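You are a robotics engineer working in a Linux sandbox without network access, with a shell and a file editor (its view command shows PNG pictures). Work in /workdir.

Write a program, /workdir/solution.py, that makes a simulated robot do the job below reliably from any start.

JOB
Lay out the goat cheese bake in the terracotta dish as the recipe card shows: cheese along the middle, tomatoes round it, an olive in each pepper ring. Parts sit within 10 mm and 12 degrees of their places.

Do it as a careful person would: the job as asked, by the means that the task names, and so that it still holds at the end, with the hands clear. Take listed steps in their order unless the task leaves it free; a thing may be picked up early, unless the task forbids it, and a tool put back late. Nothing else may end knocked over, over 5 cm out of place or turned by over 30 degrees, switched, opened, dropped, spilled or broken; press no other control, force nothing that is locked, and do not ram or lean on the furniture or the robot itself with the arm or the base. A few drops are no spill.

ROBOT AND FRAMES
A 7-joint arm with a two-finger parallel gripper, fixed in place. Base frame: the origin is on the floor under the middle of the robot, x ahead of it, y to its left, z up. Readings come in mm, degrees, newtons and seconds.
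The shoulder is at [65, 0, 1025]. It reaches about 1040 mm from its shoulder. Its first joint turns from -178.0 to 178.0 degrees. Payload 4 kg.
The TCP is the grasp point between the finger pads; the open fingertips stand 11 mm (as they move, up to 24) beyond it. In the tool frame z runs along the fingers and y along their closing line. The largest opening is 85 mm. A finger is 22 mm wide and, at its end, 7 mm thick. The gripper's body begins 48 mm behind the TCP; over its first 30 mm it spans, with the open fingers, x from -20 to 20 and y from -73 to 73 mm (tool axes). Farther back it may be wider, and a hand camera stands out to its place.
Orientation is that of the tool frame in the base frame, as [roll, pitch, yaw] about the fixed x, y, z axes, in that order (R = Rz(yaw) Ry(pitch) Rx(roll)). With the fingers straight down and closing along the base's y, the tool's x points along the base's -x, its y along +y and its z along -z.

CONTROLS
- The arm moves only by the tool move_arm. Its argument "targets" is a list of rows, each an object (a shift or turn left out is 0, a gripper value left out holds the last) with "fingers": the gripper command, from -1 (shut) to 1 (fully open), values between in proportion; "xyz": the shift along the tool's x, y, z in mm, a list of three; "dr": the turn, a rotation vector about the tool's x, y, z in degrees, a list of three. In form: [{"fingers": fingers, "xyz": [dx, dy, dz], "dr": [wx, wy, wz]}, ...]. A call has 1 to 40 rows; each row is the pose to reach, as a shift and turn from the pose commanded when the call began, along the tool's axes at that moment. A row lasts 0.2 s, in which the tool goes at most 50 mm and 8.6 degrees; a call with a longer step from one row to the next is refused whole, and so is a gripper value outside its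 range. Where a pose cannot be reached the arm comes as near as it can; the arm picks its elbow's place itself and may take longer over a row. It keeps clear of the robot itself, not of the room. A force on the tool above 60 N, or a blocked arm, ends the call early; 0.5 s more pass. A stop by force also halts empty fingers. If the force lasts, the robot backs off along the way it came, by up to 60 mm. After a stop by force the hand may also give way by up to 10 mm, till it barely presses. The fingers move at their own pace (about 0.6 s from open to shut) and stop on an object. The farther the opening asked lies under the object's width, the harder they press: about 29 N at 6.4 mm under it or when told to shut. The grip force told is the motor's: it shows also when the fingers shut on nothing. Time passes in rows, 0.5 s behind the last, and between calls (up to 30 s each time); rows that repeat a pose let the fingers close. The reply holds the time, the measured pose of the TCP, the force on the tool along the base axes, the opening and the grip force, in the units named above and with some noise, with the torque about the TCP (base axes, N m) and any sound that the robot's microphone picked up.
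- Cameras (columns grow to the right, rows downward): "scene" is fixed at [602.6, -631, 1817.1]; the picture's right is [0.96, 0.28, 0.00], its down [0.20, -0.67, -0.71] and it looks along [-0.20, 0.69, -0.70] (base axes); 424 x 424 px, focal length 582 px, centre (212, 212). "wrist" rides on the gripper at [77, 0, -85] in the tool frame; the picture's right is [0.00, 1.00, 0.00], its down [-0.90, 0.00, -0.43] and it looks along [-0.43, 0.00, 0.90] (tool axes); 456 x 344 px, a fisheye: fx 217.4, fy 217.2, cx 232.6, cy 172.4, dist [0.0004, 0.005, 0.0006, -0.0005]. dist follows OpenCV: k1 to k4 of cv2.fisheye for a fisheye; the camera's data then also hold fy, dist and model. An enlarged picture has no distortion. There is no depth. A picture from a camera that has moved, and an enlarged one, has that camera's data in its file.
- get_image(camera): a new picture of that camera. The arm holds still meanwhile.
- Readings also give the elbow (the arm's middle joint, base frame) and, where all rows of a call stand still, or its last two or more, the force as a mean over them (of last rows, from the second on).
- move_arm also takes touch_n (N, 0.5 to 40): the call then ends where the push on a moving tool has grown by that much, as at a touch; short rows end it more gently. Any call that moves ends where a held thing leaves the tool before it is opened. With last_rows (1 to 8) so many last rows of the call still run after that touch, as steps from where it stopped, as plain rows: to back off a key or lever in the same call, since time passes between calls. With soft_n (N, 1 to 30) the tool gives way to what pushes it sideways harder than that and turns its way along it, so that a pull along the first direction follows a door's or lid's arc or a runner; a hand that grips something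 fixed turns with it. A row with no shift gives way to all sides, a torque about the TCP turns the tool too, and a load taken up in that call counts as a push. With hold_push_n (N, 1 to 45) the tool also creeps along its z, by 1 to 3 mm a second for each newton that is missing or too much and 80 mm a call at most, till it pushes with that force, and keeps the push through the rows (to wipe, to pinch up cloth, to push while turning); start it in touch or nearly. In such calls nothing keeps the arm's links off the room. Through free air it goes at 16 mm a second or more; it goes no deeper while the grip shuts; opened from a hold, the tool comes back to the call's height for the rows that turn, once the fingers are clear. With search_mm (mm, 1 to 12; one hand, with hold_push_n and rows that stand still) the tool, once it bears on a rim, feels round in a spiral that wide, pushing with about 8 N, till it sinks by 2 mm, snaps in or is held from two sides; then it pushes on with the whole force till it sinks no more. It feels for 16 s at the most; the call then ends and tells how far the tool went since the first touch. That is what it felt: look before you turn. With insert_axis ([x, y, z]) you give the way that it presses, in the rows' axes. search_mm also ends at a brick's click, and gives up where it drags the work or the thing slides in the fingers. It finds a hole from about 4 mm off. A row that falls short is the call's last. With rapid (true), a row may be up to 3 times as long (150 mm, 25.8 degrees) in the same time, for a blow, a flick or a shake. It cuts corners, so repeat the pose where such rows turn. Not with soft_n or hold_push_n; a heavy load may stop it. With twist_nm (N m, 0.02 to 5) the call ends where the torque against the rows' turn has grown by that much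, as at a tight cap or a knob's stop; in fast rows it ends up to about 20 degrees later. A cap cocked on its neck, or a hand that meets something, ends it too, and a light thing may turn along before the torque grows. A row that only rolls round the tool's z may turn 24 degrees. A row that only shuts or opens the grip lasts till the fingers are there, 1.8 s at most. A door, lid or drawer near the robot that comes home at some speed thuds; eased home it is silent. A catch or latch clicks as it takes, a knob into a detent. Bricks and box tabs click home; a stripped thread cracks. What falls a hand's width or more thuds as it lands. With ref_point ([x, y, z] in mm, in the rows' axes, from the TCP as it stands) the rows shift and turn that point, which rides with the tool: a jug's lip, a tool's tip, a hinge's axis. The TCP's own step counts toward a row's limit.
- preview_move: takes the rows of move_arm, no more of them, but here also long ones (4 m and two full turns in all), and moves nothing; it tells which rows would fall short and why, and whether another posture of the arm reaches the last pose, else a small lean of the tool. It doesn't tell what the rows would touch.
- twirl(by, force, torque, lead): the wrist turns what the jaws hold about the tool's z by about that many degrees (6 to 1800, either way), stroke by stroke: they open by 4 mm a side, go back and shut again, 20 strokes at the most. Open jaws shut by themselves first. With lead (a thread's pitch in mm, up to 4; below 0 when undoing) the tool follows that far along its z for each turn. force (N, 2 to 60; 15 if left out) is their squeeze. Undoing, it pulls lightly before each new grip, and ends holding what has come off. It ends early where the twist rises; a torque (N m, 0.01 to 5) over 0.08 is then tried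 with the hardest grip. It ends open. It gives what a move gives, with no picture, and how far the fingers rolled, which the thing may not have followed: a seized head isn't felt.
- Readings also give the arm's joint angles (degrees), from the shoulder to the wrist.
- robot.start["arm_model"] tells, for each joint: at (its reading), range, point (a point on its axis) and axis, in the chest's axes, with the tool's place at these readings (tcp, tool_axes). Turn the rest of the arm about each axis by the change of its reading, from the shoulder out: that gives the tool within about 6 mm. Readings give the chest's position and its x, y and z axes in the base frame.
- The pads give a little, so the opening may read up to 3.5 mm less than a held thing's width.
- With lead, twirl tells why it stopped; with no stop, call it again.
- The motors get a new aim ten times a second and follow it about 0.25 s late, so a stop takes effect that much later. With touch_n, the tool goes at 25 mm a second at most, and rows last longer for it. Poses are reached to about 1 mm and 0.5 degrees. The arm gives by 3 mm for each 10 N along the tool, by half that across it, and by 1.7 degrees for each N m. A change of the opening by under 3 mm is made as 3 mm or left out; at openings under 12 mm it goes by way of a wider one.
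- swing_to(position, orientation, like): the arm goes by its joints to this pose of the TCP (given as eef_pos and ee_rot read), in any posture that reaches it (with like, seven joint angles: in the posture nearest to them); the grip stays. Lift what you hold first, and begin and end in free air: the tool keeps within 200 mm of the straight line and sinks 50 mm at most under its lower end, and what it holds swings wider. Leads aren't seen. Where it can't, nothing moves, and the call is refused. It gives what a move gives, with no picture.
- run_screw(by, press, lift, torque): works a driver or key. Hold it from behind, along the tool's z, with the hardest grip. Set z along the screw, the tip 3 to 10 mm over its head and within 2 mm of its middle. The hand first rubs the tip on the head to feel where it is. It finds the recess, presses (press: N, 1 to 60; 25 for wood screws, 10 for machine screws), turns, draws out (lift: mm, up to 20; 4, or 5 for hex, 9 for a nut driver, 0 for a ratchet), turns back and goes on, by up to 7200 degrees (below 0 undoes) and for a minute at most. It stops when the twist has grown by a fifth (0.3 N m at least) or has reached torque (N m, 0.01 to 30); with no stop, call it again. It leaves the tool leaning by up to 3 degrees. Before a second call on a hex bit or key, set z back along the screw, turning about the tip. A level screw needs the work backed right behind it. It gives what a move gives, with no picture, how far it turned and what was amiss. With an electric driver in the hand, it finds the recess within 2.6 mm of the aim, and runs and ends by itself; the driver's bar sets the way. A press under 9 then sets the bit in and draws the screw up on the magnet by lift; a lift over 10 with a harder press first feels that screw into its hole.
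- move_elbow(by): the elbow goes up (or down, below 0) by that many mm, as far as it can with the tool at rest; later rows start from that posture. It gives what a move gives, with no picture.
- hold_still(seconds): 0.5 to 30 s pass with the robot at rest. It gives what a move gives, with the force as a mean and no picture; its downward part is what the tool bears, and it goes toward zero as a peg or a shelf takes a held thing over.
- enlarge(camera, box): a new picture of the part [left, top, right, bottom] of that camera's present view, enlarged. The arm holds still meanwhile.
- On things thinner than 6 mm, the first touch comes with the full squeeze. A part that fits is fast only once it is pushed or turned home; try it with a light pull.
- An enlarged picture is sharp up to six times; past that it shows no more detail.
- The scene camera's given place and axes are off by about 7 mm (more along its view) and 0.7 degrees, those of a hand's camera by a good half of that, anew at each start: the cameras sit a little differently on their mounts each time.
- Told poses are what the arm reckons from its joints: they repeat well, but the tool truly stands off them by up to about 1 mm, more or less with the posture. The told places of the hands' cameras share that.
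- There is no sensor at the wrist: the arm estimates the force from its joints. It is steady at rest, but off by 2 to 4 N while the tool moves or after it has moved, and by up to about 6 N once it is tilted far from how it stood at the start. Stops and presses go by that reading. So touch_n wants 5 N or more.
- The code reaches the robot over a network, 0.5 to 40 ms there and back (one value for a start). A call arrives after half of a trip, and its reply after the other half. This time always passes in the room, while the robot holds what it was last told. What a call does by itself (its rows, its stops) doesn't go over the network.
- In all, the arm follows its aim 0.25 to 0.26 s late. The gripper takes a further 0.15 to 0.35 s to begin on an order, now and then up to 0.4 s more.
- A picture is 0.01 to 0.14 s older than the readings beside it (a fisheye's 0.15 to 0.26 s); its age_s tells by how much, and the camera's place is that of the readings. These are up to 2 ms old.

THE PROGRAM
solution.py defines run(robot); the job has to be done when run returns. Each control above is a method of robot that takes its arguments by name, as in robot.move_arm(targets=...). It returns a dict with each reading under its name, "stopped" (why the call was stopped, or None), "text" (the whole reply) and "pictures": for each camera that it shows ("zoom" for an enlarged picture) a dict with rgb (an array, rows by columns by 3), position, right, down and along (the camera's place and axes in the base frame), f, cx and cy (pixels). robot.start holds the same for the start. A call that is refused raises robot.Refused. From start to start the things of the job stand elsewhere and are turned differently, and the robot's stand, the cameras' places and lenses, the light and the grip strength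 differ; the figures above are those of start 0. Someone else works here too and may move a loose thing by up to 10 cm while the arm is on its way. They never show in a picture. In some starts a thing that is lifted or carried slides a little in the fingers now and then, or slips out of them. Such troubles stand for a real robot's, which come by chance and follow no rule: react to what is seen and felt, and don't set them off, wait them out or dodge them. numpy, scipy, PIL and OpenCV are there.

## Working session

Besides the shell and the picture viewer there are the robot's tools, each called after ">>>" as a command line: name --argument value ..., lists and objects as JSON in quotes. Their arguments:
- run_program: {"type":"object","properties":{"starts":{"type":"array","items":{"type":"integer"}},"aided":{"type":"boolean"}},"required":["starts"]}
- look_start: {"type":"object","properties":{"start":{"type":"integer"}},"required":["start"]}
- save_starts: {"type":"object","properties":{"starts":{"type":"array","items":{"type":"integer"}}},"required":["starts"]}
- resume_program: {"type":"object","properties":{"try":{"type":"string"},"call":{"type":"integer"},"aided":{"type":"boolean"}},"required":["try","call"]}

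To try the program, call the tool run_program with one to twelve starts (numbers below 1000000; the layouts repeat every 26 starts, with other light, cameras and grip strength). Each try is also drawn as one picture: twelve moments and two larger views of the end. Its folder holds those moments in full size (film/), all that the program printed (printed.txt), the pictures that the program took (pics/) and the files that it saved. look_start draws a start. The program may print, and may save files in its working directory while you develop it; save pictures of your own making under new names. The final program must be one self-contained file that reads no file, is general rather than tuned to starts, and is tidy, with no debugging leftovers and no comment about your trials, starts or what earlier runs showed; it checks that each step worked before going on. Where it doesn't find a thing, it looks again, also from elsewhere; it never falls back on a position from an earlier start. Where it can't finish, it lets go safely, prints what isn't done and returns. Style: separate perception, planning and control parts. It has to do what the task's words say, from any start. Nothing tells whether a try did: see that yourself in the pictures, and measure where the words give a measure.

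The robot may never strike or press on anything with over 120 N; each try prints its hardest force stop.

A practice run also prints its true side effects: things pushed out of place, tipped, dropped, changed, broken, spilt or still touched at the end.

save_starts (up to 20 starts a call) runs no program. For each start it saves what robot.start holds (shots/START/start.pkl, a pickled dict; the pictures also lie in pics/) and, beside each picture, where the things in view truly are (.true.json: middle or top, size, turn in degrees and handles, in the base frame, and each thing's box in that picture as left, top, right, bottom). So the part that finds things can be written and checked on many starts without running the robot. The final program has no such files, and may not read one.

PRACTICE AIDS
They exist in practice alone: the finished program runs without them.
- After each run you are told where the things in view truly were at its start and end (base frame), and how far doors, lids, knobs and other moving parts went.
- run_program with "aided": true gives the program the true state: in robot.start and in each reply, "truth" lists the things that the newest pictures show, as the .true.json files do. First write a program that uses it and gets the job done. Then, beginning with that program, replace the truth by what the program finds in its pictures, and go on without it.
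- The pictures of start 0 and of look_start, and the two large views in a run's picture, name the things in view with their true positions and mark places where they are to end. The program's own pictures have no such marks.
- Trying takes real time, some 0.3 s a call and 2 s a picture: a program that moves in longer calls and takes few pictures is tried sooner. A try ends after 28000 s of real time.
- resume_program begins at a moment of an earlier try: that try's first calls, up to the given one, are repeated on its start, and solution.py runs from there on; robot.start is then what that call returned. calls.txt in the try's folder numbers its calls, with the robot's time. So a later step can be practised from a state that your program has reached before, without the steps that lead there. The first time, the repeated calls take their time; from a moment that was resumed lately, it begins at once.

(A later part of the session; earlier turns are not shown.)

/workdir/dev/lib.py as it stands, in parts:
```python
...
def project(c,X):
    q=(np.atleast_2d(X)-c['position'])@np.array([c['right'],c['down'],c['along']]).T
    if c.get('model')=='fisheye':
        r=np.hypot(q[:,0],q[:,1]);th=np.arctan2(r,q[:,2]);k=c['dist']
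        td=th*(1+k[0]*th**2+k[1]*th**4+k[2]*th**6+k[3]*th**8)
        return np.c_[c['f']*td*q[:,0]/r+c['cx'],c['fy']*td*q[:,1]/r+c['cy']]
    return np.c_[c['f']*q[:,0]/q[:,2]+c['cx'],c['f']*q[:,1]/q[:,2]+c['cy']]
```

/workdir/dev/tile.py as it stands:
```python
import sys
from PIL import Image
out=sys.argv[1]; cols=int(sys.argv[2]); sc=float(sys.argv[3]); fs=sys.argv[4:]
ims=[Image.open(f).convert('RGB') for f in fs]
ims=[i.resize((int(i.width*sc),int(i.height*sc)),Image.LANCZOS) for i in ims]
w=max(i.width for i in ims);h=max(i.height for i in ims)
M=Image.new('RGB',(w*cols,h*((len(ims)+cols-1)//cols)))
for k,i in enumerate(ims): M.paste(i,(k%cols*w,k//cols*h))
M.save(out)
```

>>> run_program --starts '[3]' --aided true

```text
start 3: the program ran to its end; ended at 283 s after 206 calls; force stops 0; side effects: none; picture: runs/006_start3/film.png
truly, at the start (base frame, mm): terracotta dish middle [370.0, 382.0, 762.0], turned -44.0 degrees; plum tomato middle [68.0, 653.0, 760.0], turned 34.0 degrees; plum tomato middle [114.0, 575.0, 760.0], turned 40.0 degrees; plum tomato middle [141.0, 696.0, 760.0], turned 37.0 degrees; plum tomato middle [187.0, 618.0, 760.0], turned 24.0 degrees; plum tomato middle [215.0, 739.0, 760.0], turned 26.0 degrees; plum tomato middle [260.0, 662.0, 760.0], turned 40.0 degrees; goat cheese round middle [300.0, 170.0, 750.0], turned 109.0 degrees; pepper ring middle [584.0, 292.0, 752.0], turned 131.0 degrees; black olive middle [646.0, 261.0, 748.0], turned 37.0 degrees; goat cheese round middle [615.0, -45.0, 757.0], turned -70.0 degrees; pepper ring middle [554.0, 184.0, 757.0], turned 96.0 degrees; black olive middle [431.0, 85.0, 760.0], turned 136.0 degrees; goat cheese round middle [776.0, 148.0, 750.0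], turned 149.0 degrees; pepper ring middle [713.0, 226.0, 745.0], turned -80.0 degrees; black olive middle [745.0, 53.0, 748.0], turned -55.0 degrees
truly, at the end (base frame, mm): terracotta dish middle [370.0, 382.0, 762.0], turned -44.0 degrees; plum tomato middle [68.0, 653.0, 760.0], turned 34.0 degrees; plum tomato middle [458.0, 367.0, 768.0], turned 119.0 degrees; plum tomato middle [141.0, 696.0, 760.0], turned 37.0 degrees; plum tomato middle [413.0, 425.0, 768.0], turned -45.0 degrees; plum tomato middle [215.0, 739.0, 760.0], turned 26.0 degrees; plum tomato middle [260.0, 662.0, 760.0], turned 40.0 degrees; goat cheese round middle [239.0, 239.0, 750.0], turned 108.0 degrees; pepper ring middle [584.0, 292.0, 752.0], turned 131.0 degrees; black olive middle [368.0, 382.0, 760.0], turned -48.0 degrees; goat cheese round middle [615.0, -46.0, 757.0], turned -70.0 degrees; pepper ring middle [369.0, 382.0, 756.0], turned 93.0 degrees; black olive middle [431.0, 85.0, 760.0], turned 136.0 degrees; goat cheese round middle [776.0, 148.0, 750.0], turned 149.0 degrees; pepper ring middle [713.0, 226.0, 745.0], turned -80.0 degrees; black olive middle [745.0, 53.0, 748.0], turned -55.0 degrees
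[0.7, -0.6, 0.5] op 35.6 13.7 j [86.2, 58.9, 18.3, 62.5, -18.3, 61.1, -43.2] None 265.8
GRIP tomato 31 35.6 13.7
   TRUTH {'name': 'plum tomato', 'centre': [188.0, 618.0, 760.0], 'size': [63.0, 39.0, 33.0], 'yaw': 24.0, 'tilt': 1, 'foot_top_z': [744.0, 777.0]}
go [187. 618. 860.] err [0.1 0.6 1.2] [-0. -0. -0.] F [-0.8, 0.0, -0.1] op 35.6 13.5 j [86.0, 53.3, 18.9, 57.8, -16.3, 71.0, -44.9] None 267.5
   TRUTH {'name': 'plum tomato', 'centre': [188.0, 619.0, 844.0], 'size': [63.0, 39.0, 33.0], 'yaw': 24.0, 'tilt': 1, 'foot_top_z': [828.0, 861.0]}
go [412.4 425.9 860. ] err [ 0.3 -0.4  0.1] [ 0.07 -0.07  0.2 ] F [-0.2, -1.1, -0.8] op 35.6 13.3 j [69.3, 45.7, 35.1, 80.1, -27.5, 62.7, -73.6] None 270.1
   TRUTH {'name': 'plum tomato', 'centre': [413.0, 425.0, 843.0], 'size': [63.0, 39.0, 33.0], 'yaw': -44.0, 'tilt': 1, 'foot_top_z': [827.0, 860.0]}
go [412.4 425.9 796.2] err [-0.1 -0.4  0.2] [ 0.07 -0.07 -0.2 ] F [-0.4, -1.2, 0.4] op 35.6 13.9 j [68.1, 50.7, 32.3, 83.2, -30.3, 54.9, -71.9] None 271.5
go [412.4 425.9 774.2] err [ 0.4 -0.1 10.2] [-0.07 -0.07 -0.2 ] F [-0.6, -1.4, 1.3] op 35.6 13.2 j [67.7, 51.7, 31.7, 83.4, -30.8, 53.7, -71.5] stopped in row 16: the force on the tool changed by as much as was asked; the commanded pose now lies on the row's line, as far along as the tool got 275.1
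   TRUTH {'name': 'plum tomato', 'centre': [413.0, 425.0, 768.0], 'size': [63.0, 39.0, 33.0], 'yaw': -45.0, 'tilt': 0, 'foot_top_z': [751.0, 784.0]}
go [412.8 425.8 785.9] err [0. 0. 0.] [0. 0. 0.] F [-0.4, -1.1, 0.0] op 35.6 13.7 j [67.8, 51.6, 31.8, 83.4, -30.7, 53.8, -71.6] None 275.9
   TRUTH {'name': 'plum tomato', 'centre': [413.0, 425.0, 769.0], 'size': [63.0, 39.0, 33.0], 'yaw': -45.0, 'tilt': 0, 'foot_top_z': [753.0, 786.0]}
go [412.8 425.8 785.9] err [0.  0.  0.2] [ 0.07 -0.07  0.  ] F [-0.3, -1.0, 0.0] op 44.6 0.0 j [67.8, 51.6, 31.8, 83.4, -30.7, 53.8, -71.6] None 277.4
   TRUTH {'name': 'plum tomato', 'centre': [413.0, 425.0, 768.0], 'size': [63.0, 39.0, 33.0], 'yaw': -45.0, 'tilt': 0, 'foot_top_z': [751.0, 784.0]}
go [412.4 425.9 880. ] err [-0.6 -0.1 -0.1] [ 0.07 -0.07  0.  ] F [0.1, -0.8, -0.9] op 44.6 0.0 j [69.1, 44.1, 34.6, 78.8, -25.8, 65.0, -75.3] None 279.5
   TRUTH {'name': 'plum tomato', 'centre': [413.0, 425.0, 768.0], 'size': [63.0, 39.0, 33.0], 'yaw': -45.0, 'tilt': 0, 'foot_top_z': [751.0, 784.0]}
go [370. 382. 880.] err [-0.1 -0.2  0.1] [-0.07  0.07  0.3 ] F [1.0, -1.4, 0.2] op 85.3 0.0 j [58.2, 34.3, 11.6, 91.7, -8.0, 54.9, 1.4] None 282.6
```

```bash
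cd /workdir; grep -E -A1 "TOUCH" runs/006_start3/printed.txt | cut -c1-120; grep -E "GRIP|TRUTH|stopped" runs/006_start3/printed.txt | sed -e "s/'size': [^]]*],//; s/ j \[[^]]*\]//" | cut -c1-170;  python3 dev/tile.py view/a.png 5 0.8 $(ls runs/006_start3/pics/*.png | sed -n 4,40p)
```

```text
TOUCH 85 10.972665730671167 10.799999999999955 [-0.2, -1.1, 1.6]
[215.0, 330.4, 750.8] [-0.3, -1.1, 1.3]
--
TOUCH 63 18.52573601641049 17.899999999999977 [-0.9, -1.1, 1.4]
[215.8, 329.8, 758.2] [-1.3, -0.8, 0.8]
--
TOUCH 48 21.81077958922357 21.299999999999955 [0.2, -0.8, 1.0]
[214.5, 329.0, 761.3] [0.1, -0.9, 0.8]
--
TOUCH 18 24.952611880404575 24.299999999999955 [0.7, -1.0, 0.3]
[215.3, 330.2, 764.3] [0.5, -1.1, 0.1]
go [215. 330. 745.] err [-0.1  0.3  5.8] [-0.   0.  -0.2] F [-0.2, -1.1, 1.6] op 85.3 0.1 stopped in row 9: the force on the tool changed by as much as was asked; the com
go [215.  330.  752.5] err [0.5 0.7 5.4] [-0. -0. -0.] F [-0.9, -1.1, 1.4] op 63.4 0.2 stopped in row 9: the force on the tool changed by as much as was asked; the comman
go [215.  330.  755.8] err [-0.4 -1.   5.5] [-0. -0. -0.] F [0.2, -0.8, 1.0] op 48.2 0.1 stopped in row 8: the force on the tool changed by as much as was asked; the comm
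go [215. 330. 759.] err [0.4 0.2 5.3] [-0. -0. -0.] F [0.7, -1.0, 0.3] op 18.4 0.0 stopped in row 9: the force on the tool changed by as much as was asked; the commanded 
GRIP cheese 50 50.0 0.0
GRIP cheese 49 49.3 0.1
GRIP cheese 48.5 49.3 0.1
GRIP cheese 48 47.9 0.0
GRIP cheese 47.5 47.2 0.0
GRIP cheese 47 47.2 0.0
GRIP cheese 46.5 46.1 0.1
GRIP cheese 46 46.1 0.0
GRIP cheese 45 45.4 0.2
GRIP cheese 43 43.2 0.0
GRIP cheese 40 40.0 0.1
   TRUTH {'name': 'goat cheese round', 'centre': [239.0, 239.0, 750.0],  'yaw': 108.0, 'tilt': 0, 'foot_top_z': [740.0, 760.0]}
   TRUTH {'name': 'goat cheese round', 'centre': [239.0, 239.0, 750.0],  'yaw': 108.0, 'tilt': 0, 'foot_top_z': [740.0, 760.0]}
   TRUTH {'name': 'goat cheese round', 'centre': [239.0, 239.0, 750.0],  'yaw': 108.0, 'tilt': 0, 'foot_top_z': [740.0, 760.0]}
go [370.  382.  768.8] err [0.2 0.6 4.8] [-0.07  0.07 -0.  ] F [0.7, -1.8, 1.8] op 40.0 0.1 stopped in row 20: the force on the tool changed by as much as was asked; the 
   TRUTH {'name': 'goat cheese round', 'centre': [239.0, 239.0, 750.0],  'yaw': 108.0, 'tilt': 0, 'foot_top_z': [740.0, 760.0]}
   TRUTH {'name': 'goat cheese round', 'centre': [239.0, 239.0, 750.0],  'yaw': 108.0, 'tilt': 0, 'foot_top_z': [740.0, 760.0]}
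   TRUTH {'name': 'goat cheese round', 'centre': [239.0, 239.0, 750.0],  'yaw': 108.0, 'tilt': 0, 'foot_top_z': [740.0, 760.0]}
   TRUTH {'name': 'goat cheese round', 'centre': [239.0, 239.0, 750.0],  'yaw': 108.0, 'tilt': 0, 'foot_top_z': [740.0, 760.0]}
GRIP ring 43 43.2 0.1
GRIP ring 42 42.1 0.0
GRIP ring 41.5 41.0 0.2
GRIP ring 41 41.0 0.0
GRIP ring 40.5 40.3 0.1
GRIP ring 40 40.3 0.0
GRIP ring 39.5 40.0 1.3
GRIP ring 39 39.6 2.6
GRIP ring 38 47.9 0.2
GRIP ring 36 38.9 7.7
GRIP ring 33 38.2 16.0
   TRUTH {'name': 'pepper ring', 'centre': [554.0, 185.0, 757.0],  'yaw': 95.0, 'tilt': 0, 'foot_top_z': [752.0, 762.0]}
   TRUTH {'name': 'pepper ring', 'centre': [553.0, 184.0, 839.0],  'yaw': 95.0, 'tilt': 0, 'foot_top_z': [834.0, 844.0]}
   TRUTH {'name': 'pepper ring', 'centre': [369.0, 382.0, 839.0],  'yaw': 95.0, 'tilt': 0, 'foot_top_z': [834.0, 844.0]}
   TRUTH {'name': 'pepper ring', 'centre': [369.0, 382.0, 768.0],  'yaw': 95.0, 'tilt': 0, 'foot_top_z': [763.0, 773.0]}
   TRUTH {'name': 'pepper ring', 'centre': [369.0, 382.0, 769.0],  'yaw': 95.0, 'tilt': 0, 'foot_top_z': [764.0, 774.0]}
   TRUTH {'name': 'pepper ring', 'centre': [369.0, 382.0, 756.0],  'yaw': 93.0, 'tilt': 0, 'foot_top_z': [751.0, 761.0]}
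   TRUTH {'name': 'pepper ring', 'centre': [369.0, 382.0, 756.0],  'yaw': 93.0, 'tilt': 0, 'foot_top_z': [751.0, 761.0]}
GRIP olive 20 20.5 0.0
GRIP olive 19 19.4 0.1
GRIP olive 18.5 18.4 0.0
GRIP olive 18 18.4 0.0
GRIP olive 17.5 17.6 0.3
GRIP olive 17 17.6 1.6
GRIP olive 16.5 17.6 2.4
GRIP olive 16 17.6 3.1
GRIP olive 15 17.3 4.7
GRIP olive 13 16.9 11.0
GRIP olive 10 16.9 18.6
   TRUTH {'name': 'black olive', 'centre': [646.0, 261.0, 748.0],  'yaw': 36.0, 'tilt': 1, 'foot_top_z': [740.0, 757.0]}
   TRUTH {'name': 'black olive', 'centre': [645.0, 261.0, 839.0],  'yaw': 36.0, 'tilt': 1, 'foot_top_z': [831.0, 848.0]}
   TRUTH {'name': 'black olive', 'centre': [369.0, 382.0, 839.0],  'yaw': -46.0, 'tilt': 1, 'foot_top_z': [830.0, 847.0]}
   TRUTH {'name': 'black olive', 'centre': [369.0, 382.0, 772.0],  'yaw': -46.0, 'tilt': 1, 'foot_top_z': [764.0, 781.0]}
   TRUTH {'name': 'black olive', 'centre': [370.0, 382.0, 774.0],  'yaw': -46.0, 'tilt': 1, 'foot_top_z': [766.0, 783.0]}
   TRUTH {'name': 'black olive', 'centre': [368.0, 382.0, 760.0],  'yaw': -48.0, 'tilt': 0, 'foot_top_z': [751.0, 768.0]}
   TRUTH {'name': 'black olive', 'centre': [368.0, 382.0, 760.0],  'yaw': -48.0, 'tilt': 0, 'foot_top_z': [751.0, 768.0]}
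GRIP tomato 65 65.2 0.0
GRIP tomato 64 64.1 0.0
GRIP tomato 63.5 64.1 0.0
GRIP tomato 63 63.4 0.0
GRIP tomato 62.5 63.4 0.1
GRIP tomato 62 62.3 0.7
GRIP tomato 61.5 61.9 1.3
GRIP tomato 61 61.9 2.0
go [114.  575.  771.5] err [-1.5 -1.4  0.2] [ 0.14 -0.01  0.3 ] F [-0.5, -0.4, 0.9] op 60.5 5.2 stopped in row 3: the held thing left the tool; the commanded pose is now 
GRIP tomato 60 60.5 5.2
GRIP tomato 58 60.1 3.2
GRIP tomato 55 58.3 7.7
   TRUTH {'name': 'plum tomato', 'centre': [112.0, 574.0, 760.0],  'yaw': 40.0, 'tilt': 0, 'foot_top_z': [744.0, 777.0]}
   TRUTH {'name': 'plum tomato', 'centre': [113.0, 575.0, 848.0],  'yaw': 40.0, 'tilt': 0, 'foot_top_z': [831.0, 864.0]}
   TRUTH {'name': 'plum tomato', 'centre': [458.0, 367.0, 847.0],  'yaw': 119.0, 'tilt': 1, 'foot_top_z': [831.0, 864.0]}
go [458.7 367.3 769.5] err [-0.5  0.  11.4] [-0.13 -0.18 -0.1 ] F [-0.3, -1.5, 1.5] op 58.3 7.8 stopped in row 14: the force on the tool changed by as much as was asked; 
   TRUTH {'name': 'plum tomato', 'centre': [458.0, 367.0, 768.0],  'yaw': 119.0, 'tilt': 1, 'foot_top_z': [751.0, 784.0]}
   TRUTH {'name': 'plum tomato', 'centre': [458.0, 367.0, 769.0],  'yaw': 119.0, 'tilt': 1, 'foot_top_z': [752.0, 785.0]}
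   TRUTH {'name': 'plum tomato', 'centre': [458.0, 367.0, 768.0],  'yaw': 119.0, 'tilt': 0, 'foot_top_z': [751.0, 784.0]}
   TRUTH {'name': 'plum tomato', 'centre': [458.0, 367.0, 768.0],  'yaw': 119.0, 'tilt': 0, 'foot_top_z': [751.0, 784.0]}
GRIP tomato 41 41.0 0.1
GRIP tomato 40 40.3 0.1
GRIP tomato 39.5 39.6 0.1
GRIP tomato 39 39.6 0.1
GRIP tomato 38.5 38.5 0.0
GRIP tomato 38 38.5 0.1
GRIP tomato 37.5 38.2 0.8
GRIP tomato 37 37.4 1.3
go [187.  618.  776.2] err [-0.1 -0.8  0.6] [0.19 0.31 0.2 ] F [0.7, -0.5, 0.3] op 46.1 0.1 stopped in row 3: the held thing left the tool; the commanded pose is now the 
GRIP tomato 36 46.1 0.1
GRIP tomato 34 36.4 7.3
GRIP tomato 31 35.6 13.7
   TRUTH {'name': 'plum tomato', 'centre': [188.0, 618.0, 760.0],  'yaw': 24.0, 'tilt': 1, 'foot_top_z': [744.0, 777.0]}
   TRUTH {'name': 'plum tomato', 'centre': [188.0, 619.0, 844.0],  'yaw': 24.0, 'tilt': 1, 'foot_top_z': [828.0, 861.0]}
   TRUTH {'name': 'plum tomato', 'centre': [413.0, 425.0, 843.0],  'yaw': -44.0, 'tilt': 1, 'foot_top_z': [827.0, 860.0]}
go [412.4 425.9 774.2] err [ 0.4 -0.1 10.2] [-0.07 -0.07 -0.2 ] F [-0.6, -1.4, 1.3] op 35.6 13.2 stopped in row 16: the force on the tool changed by as much as was asked;
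   TRUTH {'name': 'plum tomato', 'centre': [413.0, 425.0, 768.0],  'yaw': -45.0, 'tilt': 0, 'foot_top_z': [751.0, 784.0]}
   TRUTH {'name': 'plum tomato', 'centre': [413.0, 425.0, 769.0],  'yaw': -45.0, 'tilt': 0, 'foot_top_z': [753.0, 786.0]}
   TRUTH {'name': 'plum tomato', 'centre': [413.0, 425.0, 768.0],  'yaw': -45.0, 'tilt': 0, 'foot_top_z': [751.0, 784.0]}
   TRUTH {'name': 'plum tomato', 'centre': [413.0, 425.0, 768.0],  'yaw': -45.0, 'tilt': 0, 'foot_top_z': [751.0, 784.0]}
```

View /workdir/view/a.png

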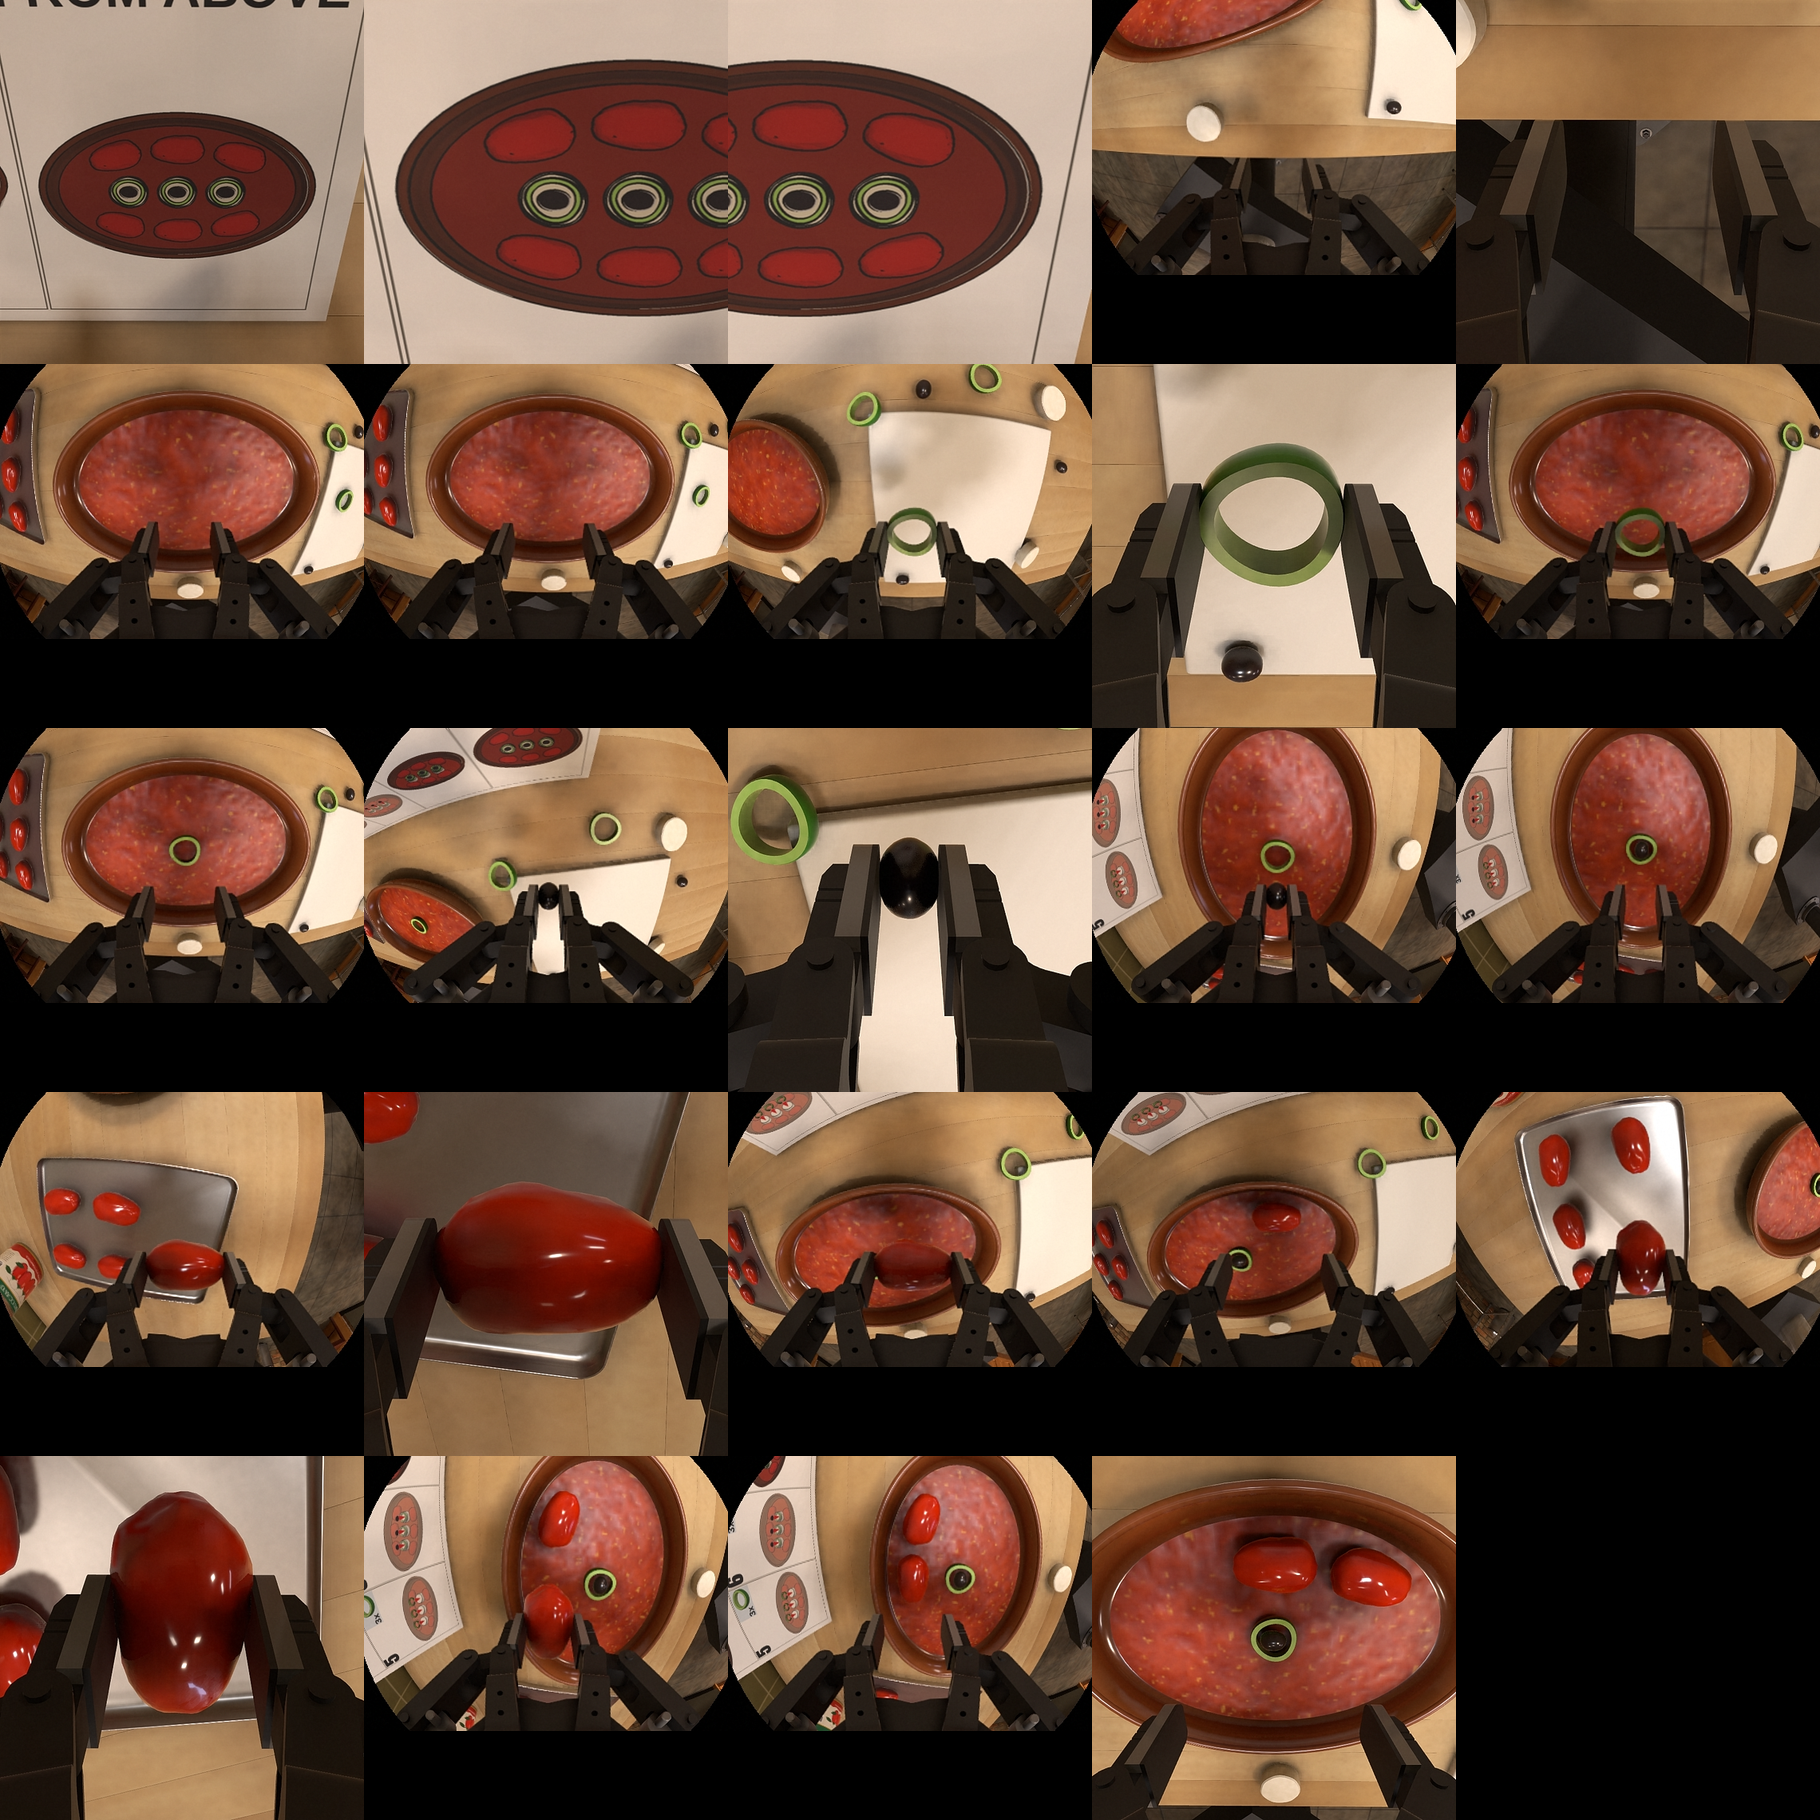

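```bash
cd /workdir; cat > dev/card3.py <<'E'
import pickle,numpy as np,cv2,sys
sys.path.insert(0,'dev')
from lib import *
from scipy import ndimage as ni
L=pickle.load(open('runs/006_start3/log.pkl','rb'))
o=np.array([433.7,615.8,743]);an=np.radians(-45.4);t=np.radians(59.7)
u=np.array([np.cos(an),np.sin(an),0]);n=np.array([-np.sin(an),np.cos(an),0]);v=n*np.cos(t)+np.array([0,0,np.sin(t)])
U,V=np.meshgrid(np.arange(345,455,.07),np.arange(92,14,-.07))
X=o+U.reshape(-1,1)*u+V.reshape(-1,1)*v
acc=0;w=0
for e in L[2:4]:
    p=project(e['cam'],X).astype(np.float32).reshape(*U.shape,2)
    m=((p>2)&(p<453)).all(2)[...,None]
    acc=acc+cv2.remap(e['cam']['rgb'],p[...,0],p[...,1],cv2.INTER_CUBIC)*m.astype(float);w=w+m
im=(acc/np.maximum(w,1)); im[w[...,0]==0]=170; im=im.astype(np.uint8)
m=ni.binary_fill_holes(im[...,1]<95); lab,k=ni.label(m); m=lab==lab[m.shape[0]//2,m.shape[1]//2]
c=max(cv2.findContours(m.astype(np.uint8),cv2.RETR_EXTERNAL,cv2.CHAIN_APPROX_NONE)[0],key=len)
el=cv2.fitEllipse(c);print(el)
(cx,cy),(b,a),ang=el
# outline stroke is about 1 mm
sx,sy=(a)/342.,(b)/219.;print(sx,sy)
M=np.array([[sx/4,0,cx-720*sx/4],[0,sy/4,cy-480*sy/4]])
im2=cv2.warpAffine(im,M,(1440,960),flags=cv2.WARP_INVERSE_MAP|cv2.INTER_CUBIC)
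vis=np.clip(im2*1.7,0,255).astype(np.uint8)
r=cv2.GaussianBlur(im2[...,0].astype(np.float32),(0,0),1.2)
g=cv2.GaussianBlur(im2[...,1].astype(np.float32),(0,0),1.2)
for x,y in ((-74,51),(0,61),(74,51),(-74,-51),(0,-61),(74,-51)):
    px,py=720+4*x,480-4*y
    th=np.radians(np.arange(0,360,3));rr=np.arange(60,140,.5)
    ang=-np.sign(x*y)*np.radians(17)
    pts=[]
    for a_ in th:
        r0=4/np.hypot(np.cos(a_-ang)/31.5,np.sin(a_-ang)/19.5); rs=np.arange(r0-14,r0+22,.5)
        val=ni.map_coordinates(r,[py-rs*np.sin(a_),px+rs*np.cos(a_)],order=1); k=val.argmin()
        pts.append((px+rs[k]*np.cos(a_),py-rs[k]*np.sin(a_)))
    pts=np.array(pts,np.float32); mo=cv2.moments(pts)
    cv2.polylines(vis,[pts.round().astype(np.int32)],True,(0,255,0))
    an_=-.5*np.arctan2(2*mo['mu11'],mo['mu20']-mo['mu02'])
    q=np.c_[pts[:,0]-720,480-pts[:,1]]/4; Rr=np.array([[np.cos(an_),np.sin(an_)],[-np.sin(an_),np.cos(an_)]]); ql=q@Rr.T
    print('tomato centroid',round((mo['m10']/mo['m00']-720)/4,1),round((480-mo['m01']/mo['m00'])/4,1),'ang',round(np.degrees(an_),1),'box',(Rr.T@((ql.max(0)+ql.min(0))/2)).round(1),np.ptp(ql,axis=0).round(1))
for x in (-60,0,60):
    m=(r<90);lab,_=ni.label(m);m=lab==lab[480,720+4*x];mo=cv2.moments(m.astype(np.uint8))
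    print('olive',round((mo['m10']/mo['m00']-720)/4,1),round((480-mo['m01']/mo['m00'])/4,1),np.degrees(-.5*np.arctan2(2*mo['mu11'],mo['mu20']-mo['mu02'])),np.sqrt(mo['mu20']/mo['m00']),np.sqrt(mo['mu02']/mo['m00']))
cv2.imwrite('view/a.png',vis[...,::-1])
E
python3 dev/card3.py | cut -c1-400
```

```text
((757.3834228515625, 584.90966796875), (906.9685668945312, 1392.365966796875), 89.78598022460938)
4.071245516949927 4.1414089812535675
tomato centroid -72.4 51.3 ang 17.0 box [-73.2  50.9] [62.8 38.5]
tomato centroid 1.7 60.7 ang 0.8 box [ 0.8 60.5] [63.1 38.2]
tomato centroid 75.6 50.4 ang -15.8 box [74.9 50.4] [62.7 38.4]
tomato centroid -72.4 -51.4 ang -15.6 box [-73.2 -51.4] [63.  38.4]
tomato centroid 1.6 -60.8 ang 0.7 box [  0.7 -60.9] [63.  38.2]
tomato centroid 75.4 -50.6 ang 17.3 box [ 74.6 -51. ] [62.6 38.2]
olive -60.2 0.4 3.788667058353774 23.3586631034144 17.70512522698229
olive -0.2 0.4 3.9481037475589 23.384901581994676 17.599406777202063
olive 59.7 0.4 3.584035219892794 22.882522190851248 17.581402297926452
```

View /workdir/view/a.png

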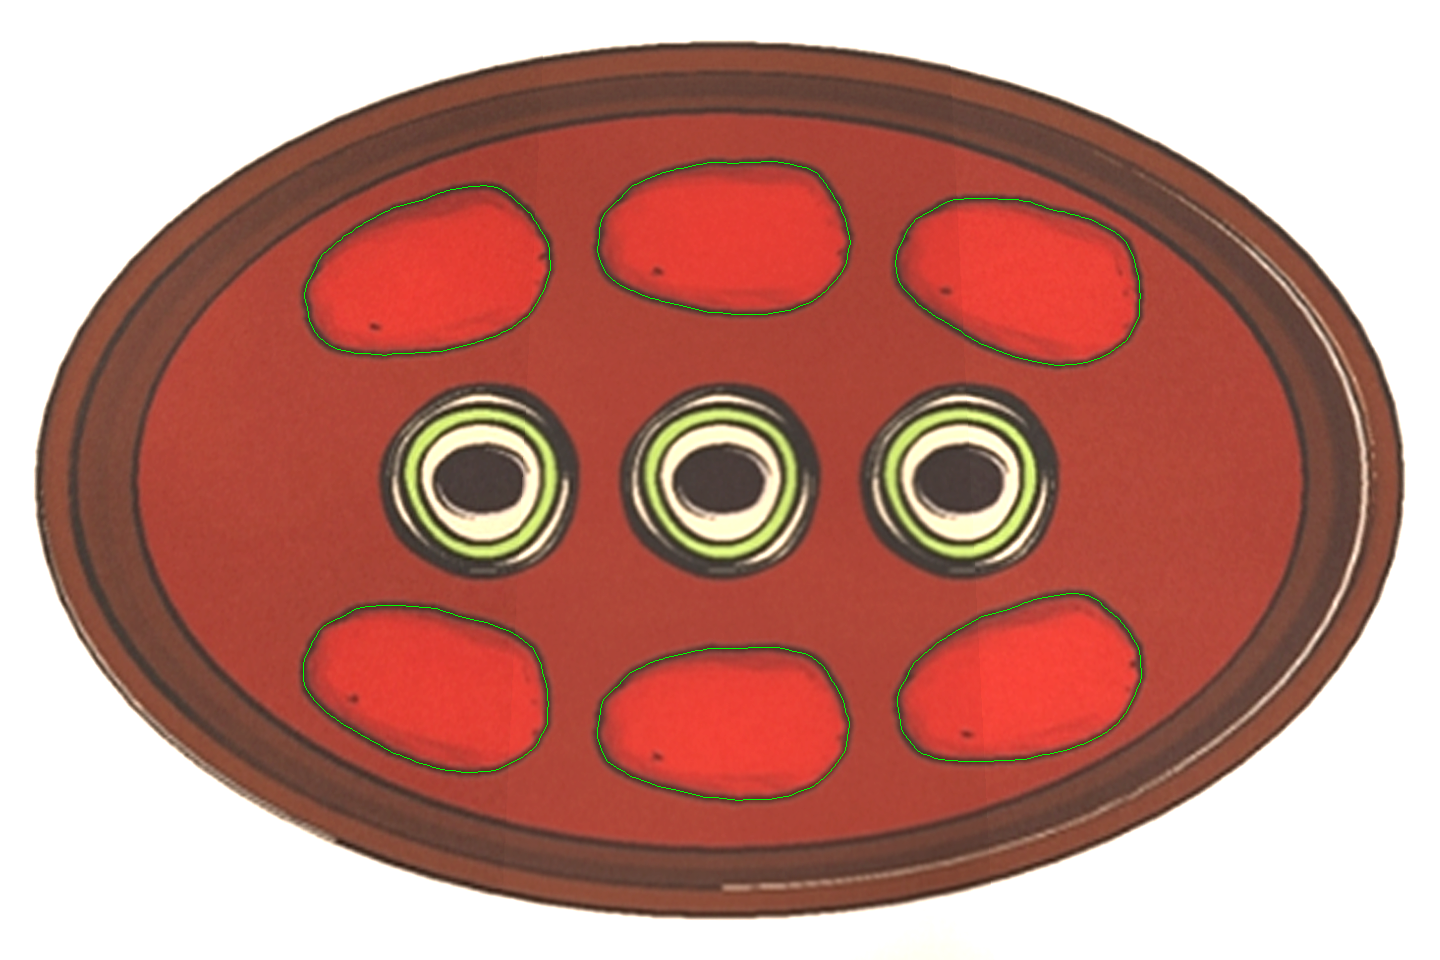

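```bash
cd /workdir; cat > dev/stats.py <<'E'
import json,numpy as np
for s in range(26):
    T=json.load(open(f'shots/{s}/pics/000_scene.true.json'))['things']
    d=T[0];dc=np.array(d['centre'][:2]);a=np.radians(d['yaw'])
    th=np.linspace(0,6.283,200);rim=dc+np.c_[170.5*np.cos(th),109*np.sin(th)]@np.array([[np.cos(a),np.sin(a)],[-np.sin(a),np.cos(a)]])
    sm=[t for t in T if t['name'].split()[-1] in('round','ring','olive')]
    P=np.array([t['centre'][:2] for t in sm]);D=np.linalg.norm(P[:,None]-P,axis=2)+np.eye(9)*999
    dd=[np.linalg.norm(rim-p,axis=1).min() for p in P]
    to=[t for t in T if 'tomato' in t['name']];Q=np.array([t['centre'][:2] for t in to])
    r=np.linalg.norm(P-[65,0],axis=1);rq=np.linalg.norm(Q-[65,0],axis=1)
    print(s,'minD %.0f dish %.0f(%s) tomdish %.0f r %.0f-%.0f tom r %.0f'%(D.min(),min(dd),sm[np.argmin(dd)]['name'][-5:],min(np.linalg.norm(rim-q,axis=1).min() for q in Q),r.min(),r.max(),rq.max()),'far %.0f'%np.linalg.norm(P-dc,axis=1).max(),[(t['name'].split()[-1][:3],t['centre'][2],t['tilt']) for t in sm if (t['tilt']>0 and 'olive' not in t['name']) or ('olive' in t['name'] and t['centre'][2] not in (748,749,760,761))],[int(t['yaw']) for t in to],set((tuple(t['size']),t['tilt']) for t in to)=={((63,39,33),0)},len(set(tuple(t['size']) for t in sm)))
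E
python3 dev/stats.py
```

```text
0 minD 75 dish 96(olive) tomdish 137 r 260-659 tom r 762 far 532 [] [48, 54, 51, 38, 40, 54] True 3
1 minD 86 dish 60( ring) tomdish 123 r 337-801 tom r 795 far 602 [] [66, 72, 69, 56, 58, 72] True 3
2 minD 102 dish 39(olive) tomdish 108 r 317-764 tom r 785 far 523 [] [32, 39, 36, 22, 24, 38] True 3
3 minD 69 dish 72( ring) tomdish 130 r 290-726 tom r 754 far 499 [('rin', 752.0, 21), ('rou', 757.0, 19)] [34, 40, 37, 24, 26, 40] True 3
4 minD 66 dish 125(olive) tomdish 104 r 323-701 tom r 711 far 478 [('rou', 758.0, 24)] [59, 66, 63, 50, 52, 65] True 3
5 minD 50 dish 144(round) tomdish 149 r 364-728 tom r 744 far 514 [('rou', 756.0, 17)] [41, 48, 45, 32, 33, 47] True 3
6 minD 66 dish 82(olive) tomdish 149 r 400-765 tom r 766 far 542 [] [45, 52, 49, 36, 38, 51] True 3
7 minD 83 dish 66(olive) tomdish 156 r 373-669 tom r 755 far 468 [('rou', 756.0, 16)] [40, 47, 44, 30, 32, 46] True 3
8 minD 68 dish 106(olive) tomdish 117 r 302-644 tom r 719 far 513 [] [40, 47, 44, 31, 33, 46] True 3
9 minD 63 dish 70(olive) tomdish 146 r 407-757 tom r 652 far 501 [('rou', 756.0, 17), ('rou', 757.0, 18), ('rin', 753.0, 24)] [66, 73, 70, 57, 59, 72] True 3
10 minD 66 dish 81(round) tomdish 89 r 422-752 tom r 743 far 543 [] [49, 56, 53, 40, 41, 55] True 3
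11 minD 95 dish 67(olive) tomdish 105 r 337-765 tom r 748 far 511 [('rou', 757.0, 18)] [50, 57, 54, 41, 43, 56] True 3
12 minD 57 dish 84(round) tomdish 142 r 197-627 tom r 628 far 542 [] [0, 7, 4, -9, -8, 6] True 3
13 minD 64 dish 107( ring) tomdish 116 r 282-655 tom r 765 far 554 [] [42, 48, 45, 32, 34, 48] True 3
14 minD 54 dish 90(round) tomdish 154 r 238-622 tom r 681 far 489 [('rin', 751.0, 19)] [5, 12, 9, -4, -2, 11] True 3
15 minD 56 dish 106( ring) tomdish 129 r 289-730 tom r 734 far 531 [] [38, 45, 42, 29, 30, 44] True 3
16 minD 85 dish 44(round) tomdish 123 r 262-684 tom r 740 far 520 [] [55, 61, 59, 45, 47, 61] True 3
17 minD 62 dish 67(round) tomdish 110 r 300-617 tom r 734 far 549 [('rou', 756.0, 18)] [49, 55, 52, 39, 41, 55] True 3
18 minD 76 dish 65(round) tomdish 88 r 289-682 tom r 635 far 551 [('rin', 754.0, 27)] [46, 52, 49, 36, 38, 52] True 3
19 minD 72 dish 102( ring) tomdish 146 r 384-770 tom r 707 far 551 [('rou', 757.0, 21), ('rin', 755.0, 34)] [68, 74, 71, 58, 60, 74] True 3
20 minD 78 dish 72(round) tomdish 101 r 450-764 tom r 778 far 483 [('rin', 753.0, 24)] [51, 57, 54, 41, 43, 57] True 3
21 minD 50 dish 115(round) tomdish 121 r 272-616 tom r 766 far 572 [] [52, 59, 56, 43, 45, 58] True 3
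22 minD 78 dish 88( ring) tomdish 113 r 468-693 tom r 680 far 496 [] [43, 50, 47, 34, 35, 49] True 3
23 minD 63 dish 103(olive) tomdish 205 r 263-725 tom r 738 far 437 [('rou', 756.0, 18)] [50, 57, 54, 41, 43, 56] True 3
24 minD 54 dish 160(round) tomdish 135 r 463-799 tom r 752 far 554 [('rin', 754.0, 27)] [40, 46, 44, 30, 32, 46] True 3
25 minD 83 dish 137(olive) tomdish 123 r 313-742 tom r 668 far 555 [('rin', 755.0, 31)] [55, 62, 59, 46, 48, 61] True 3
```

```bash
cd /workdir; cat > dev/card4.py <<'E'
import pickle,json,numpy as np,cv2,sys,time
sys.path.insert(0,'dev')
from lib import *
from scipy.optimize import minimize
W,H,T=432,305,np.radians(60)
def card_points(poses,uv):
    poses=np.atleast_2d(poses);a=poses[:,2:3]
    nx,ny=np.cos(a),np.sin(a)
    back=uv[:,1]*np.cos(T)
    return np.stack([poses[:,:1]+nx*back+ny*uv[:,0],poses[:,1:2]+ny*back-nx*uv[:,0],743+0*nx+uv[:,1]*np.sin(T)],-1)
def outline(m):
    u=np.linspace(-W/2+20,W/2-20,9);v=np.linspace(20,H-20,7)
    return np.r_[np.c_[u,0*u+m],np.c_[u,0*u+H-m],np.c_[0*v-W/2+m,v],np.c_[0*v+W/2-m,v]]
def find(c):
    im=c['rgb'].astype(np.float32); white=im.min(2); white=np.clip(white/np.percentile(white,97),0,1)
    def score(poses,m,w):
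        val=[]
        for mm in (m,-m):
            X=card_points(poses,outline(mm));p=project(c,X.reshape(-1,3)).reshape(len(X),-1,2).astype(np.float32)
            val.append(np.vstack([cv2.remap(w,q[...,0],q[...,1],cv2.INTER_LINEAR,borderValue=np.nan) for q in np.array_split(p,len(p)//30000+1)]))
        return np.nan_to_num(np.clip(val[0]-val[1],-.35,.35)).mean(1)
    g=np.array([(r*np.cos(az)+65,r*np.sin(az),az+d) for r in range(450,1000,20) for az in np.arange(-1.8,1.8,20/r) for d in np.radians(np.arange(-35,36,5))])
    s=score(g,18,cv2.GaussianBlur(cv2.morphologyEx(white,cv2.MORPH_CLOSE,np.ones((7,7))),(0,0),2));best=g[s.argmax()]
    for m,st in((10,4),(5,1.5)):
        d=np.stack(np.meshgrid(*[np.arange(-6,7)]*3),-1).reshape(-1,3)*[st,st,st/250]
        s=score(best+d,m,white);best=best+d[s.argmax()]
    return best,s.max()
if __name__=='__main__':
  out={}
  for s in range(26):
    d=pickle.load(open(f'shots/{s}/start.pkl','rb'));t0=time.time();p,sc=find(d['pictures']['scene'])
    Tt=json.load(open(f'shots/{s}/pics/000_scene.true.json'))['things'];n=np.array([np.cos(p[2]),np.sin(p[2])]);u=np.array([n[1],-n[0]])
    P=np.array([t['centre'][:2] for t in Tt])-p[:2];dist=np.hypot(np.maximum(abs(P@u)-W/2,0),P@n)
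    L=np.c_[P@u,P@n]
    print(s,p[:2].round(),np.degrees(p[2]).round(),'%.2f'%sc,'%.1fs'%(time.time()-t0),'dish',L[0].round(),'nearest',dist[7:].min().round(),'small u',L[7:,0].min().round(),L[7:,0].max().round(),'n',L[7:,1].min().round(),L[7:,1].max().round(),'tom',L[1:7].mean(0).round(),'robot',(np.array([65,0])-p[:2])@np.c_[u,n]//1,'j7',d['joint angles'][6])
E
python3 dev/card4.py
```

```text
0 [478. 614.] 44.0 0.35 0.7s dish [  -3. -216.] nearest 144.0 small u 131.0 527.0 n -465.0 -100.0 tom [-328. -262.] robot [ 157. -724.] j7 71.5
1 [506. 620.] 38.0 0.35 0.5s dish [ -69. -259.] nearest 110.0 small u 102.0 532.0 n -397.0 67.0 tom [-349. -322.] robot [ 218. -730.] j7 138.2
2 [436. 686.] 43.0 0.35 0.5s dish [  80. -188.] nearest 227.0 small u 175.0 603.0 n -420.0 -17.0 tom [-263. -261.] robot [ 253. -738.] j7 130.3
3 [583. 461.] 44.0 0.35 0.5s dish [ -90. -208.] nearest 82.0 small u 15.0 407.0 n -406.0 -69.0 tom [-431. -166.] robot [ -26. -693.] j7 124.8
4 [606. 429.] 52.0 0.33 0.5s dish [-144. -191.] nearest 122.0 small u 67.0 326.0 n -447.0 -114.0 tom [-467. -134.] robot [-167. -671.] j7 130.4
5 [475. 591.] 41.0 0.33 0.5s dish [  95. -291.] nearest 108.0 small u 316.0 608.0 n -409.0 -41.0 tom [-260. -216.] robot [ 179. -697.] j7 119.9
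6 [563. 583.] 44.0 0.35 0.4s dish [  34. -201.] nearest 37.0 small u 224.0 571.0 n -400.0 -37.0 tom [-272. -188.] robot [  71. -764.] j7 89.6
7 [553. 581.] 51.0 0.24 0.4s dish [ -81. -244.] nearest 115.0 small u 94.0 359.0 n -469.0 -115.0 tom [-402. -215.] robot [ -19. -759.] j7 140.8
8 [465. 570.] 43.0 0.33 0.4s dish [  30. -170.] nearest 95.0 small u 18.0 488.0 n -408.0 -65.0 tom [-308. -245.] robot [ 147. -681.] j7 141.4
9 [583. 451.] 44.0 0.35 0.6s dish [ -25. -292.] nearest 52.0 small u 79.0 470.0 n -399.0 -52.0 tom [-355. -229.] robot [ -37. -686.] j7 114.2
10 [526. 677.] 46.0 0.35 0.5s dish [  34. -208.] nearest 235.0 small u -2.0 568.0 n -438.0 -113.0 tom [-269. -301.] robot [ 135. -808.] j7 119.9
11 [624. 456.] 43.0 0.17 0.5s dish [-125. -210.] nearest 77.0 small u -105.0 380.0 n -412.0 -77.0 tom [-444. -198.] robot [ -54. -720.] j7 101.9
12 [699. -85.] -1.0 0.19 0.5s dish [-161. -212.] nearest 68.0 small u -70.0 352.0 n -445.0 -68.0 tom [-458. -265.] robot [ -71. -636.] j7 132.9
13 [496. 502.] 52.0 0.23 0.5s dish [ -73. -145.] nearest 86.0 small u 28.0 458.0 n -406.0 -81.0 tom [-401.  -99.] robot [ -32. -662.] j7 83.8
14 [653. 163.] 4.0 0.24 0.5s dish [  70. -162.] nearest 171.0 small u 100.0 557.0 n -390.0 -113.0 tom [-298. -184.] robot [ 121. -599.] j7 -148.0
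15 [574. 500.] 41.0 0.35 0.5s dish [  -9. -211.] nearest 155.0 small u 13.0 520.0 n -425.0 -83.0 tom [-351. -205.] robot [  41. -713.] j7 97.9
16 [532. 524.] 42.0 0.26 0.5s dish [ -31. -239.] nearest 139.0 small u -43.0 469.0 n -435.0 -83.0 tom [-372. -238.] robot [  80. -697.] j7 143.1
17 [438. 653.] 52.0 0.23 0.5s dish [  45. -269.] nearest 188.0 small u 77.0 584.0 n -513.0 -163.0 tom [-278. -231.] robot [ 104. -745.] j7 99.6
18 [510. 453.] 50.0 0.24 0.6s dish [ -55. -173.] nearest 35.0 small u -12.0 472.0 n -399.0 -35.0 tom [-359. -192.] robot [ -46. -634.] j7 133.5
19 [677. 433.] 53.0 0.32 0.4s dish [-193. -268.] nearest 103.0 small u -9.0 356.0 n -457.0 -103.0 tom [-519. -172.] robot [-233. -713.] j7 138.3
20 [531. 638.] 45.0 0.24 0.4s dish [  32. -152.] nearest 70.0 small u 72.0 491.0 n -367.0 -34.0 tom [-281. -227.] robot [ 117. -781.] j7 114.4
21 [464. 591.] 38.0 0.35 0.4s dish [  -5. -242.] nearest 68.0 small u 189.0 567.0 n -409.0 -65.0 tom [-286. -233.] robot [ 214. -680.] j7 79.6
22 [537. 499.] 42.0 0.28 0.4s dish [  47. -306.] nearest 40.0 small u 131.0 540.0 n -414.0 -36.0 tom [-278. -202.] robot [  51. -685.] j7 143.0
23 [486. 587.] 43.0 0.26 0.5s dish [  46. -228.] nearest 175.0 small u 193.0 478.0 n -452.0 -53.0 tom [-315. -250.] robot [ 137. -710.] j7 113.0
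24 [562. 602.] 47.0 0.35 0.4s dish [  36. -214.] nearest 200.0 small u 303.0 569.0 n -426.0 -90.0 tom [-265. -203.] robot [  50. -780.] j7 136.3
25 [495. 549.] 39.0 0.35 0.4s dish [  60. -225.] nearest 174.0 small u 305.0 609.0 n -405.0 -25.0 tom [-217. -246.] robot [ 154. -680.] j7 139.5
```

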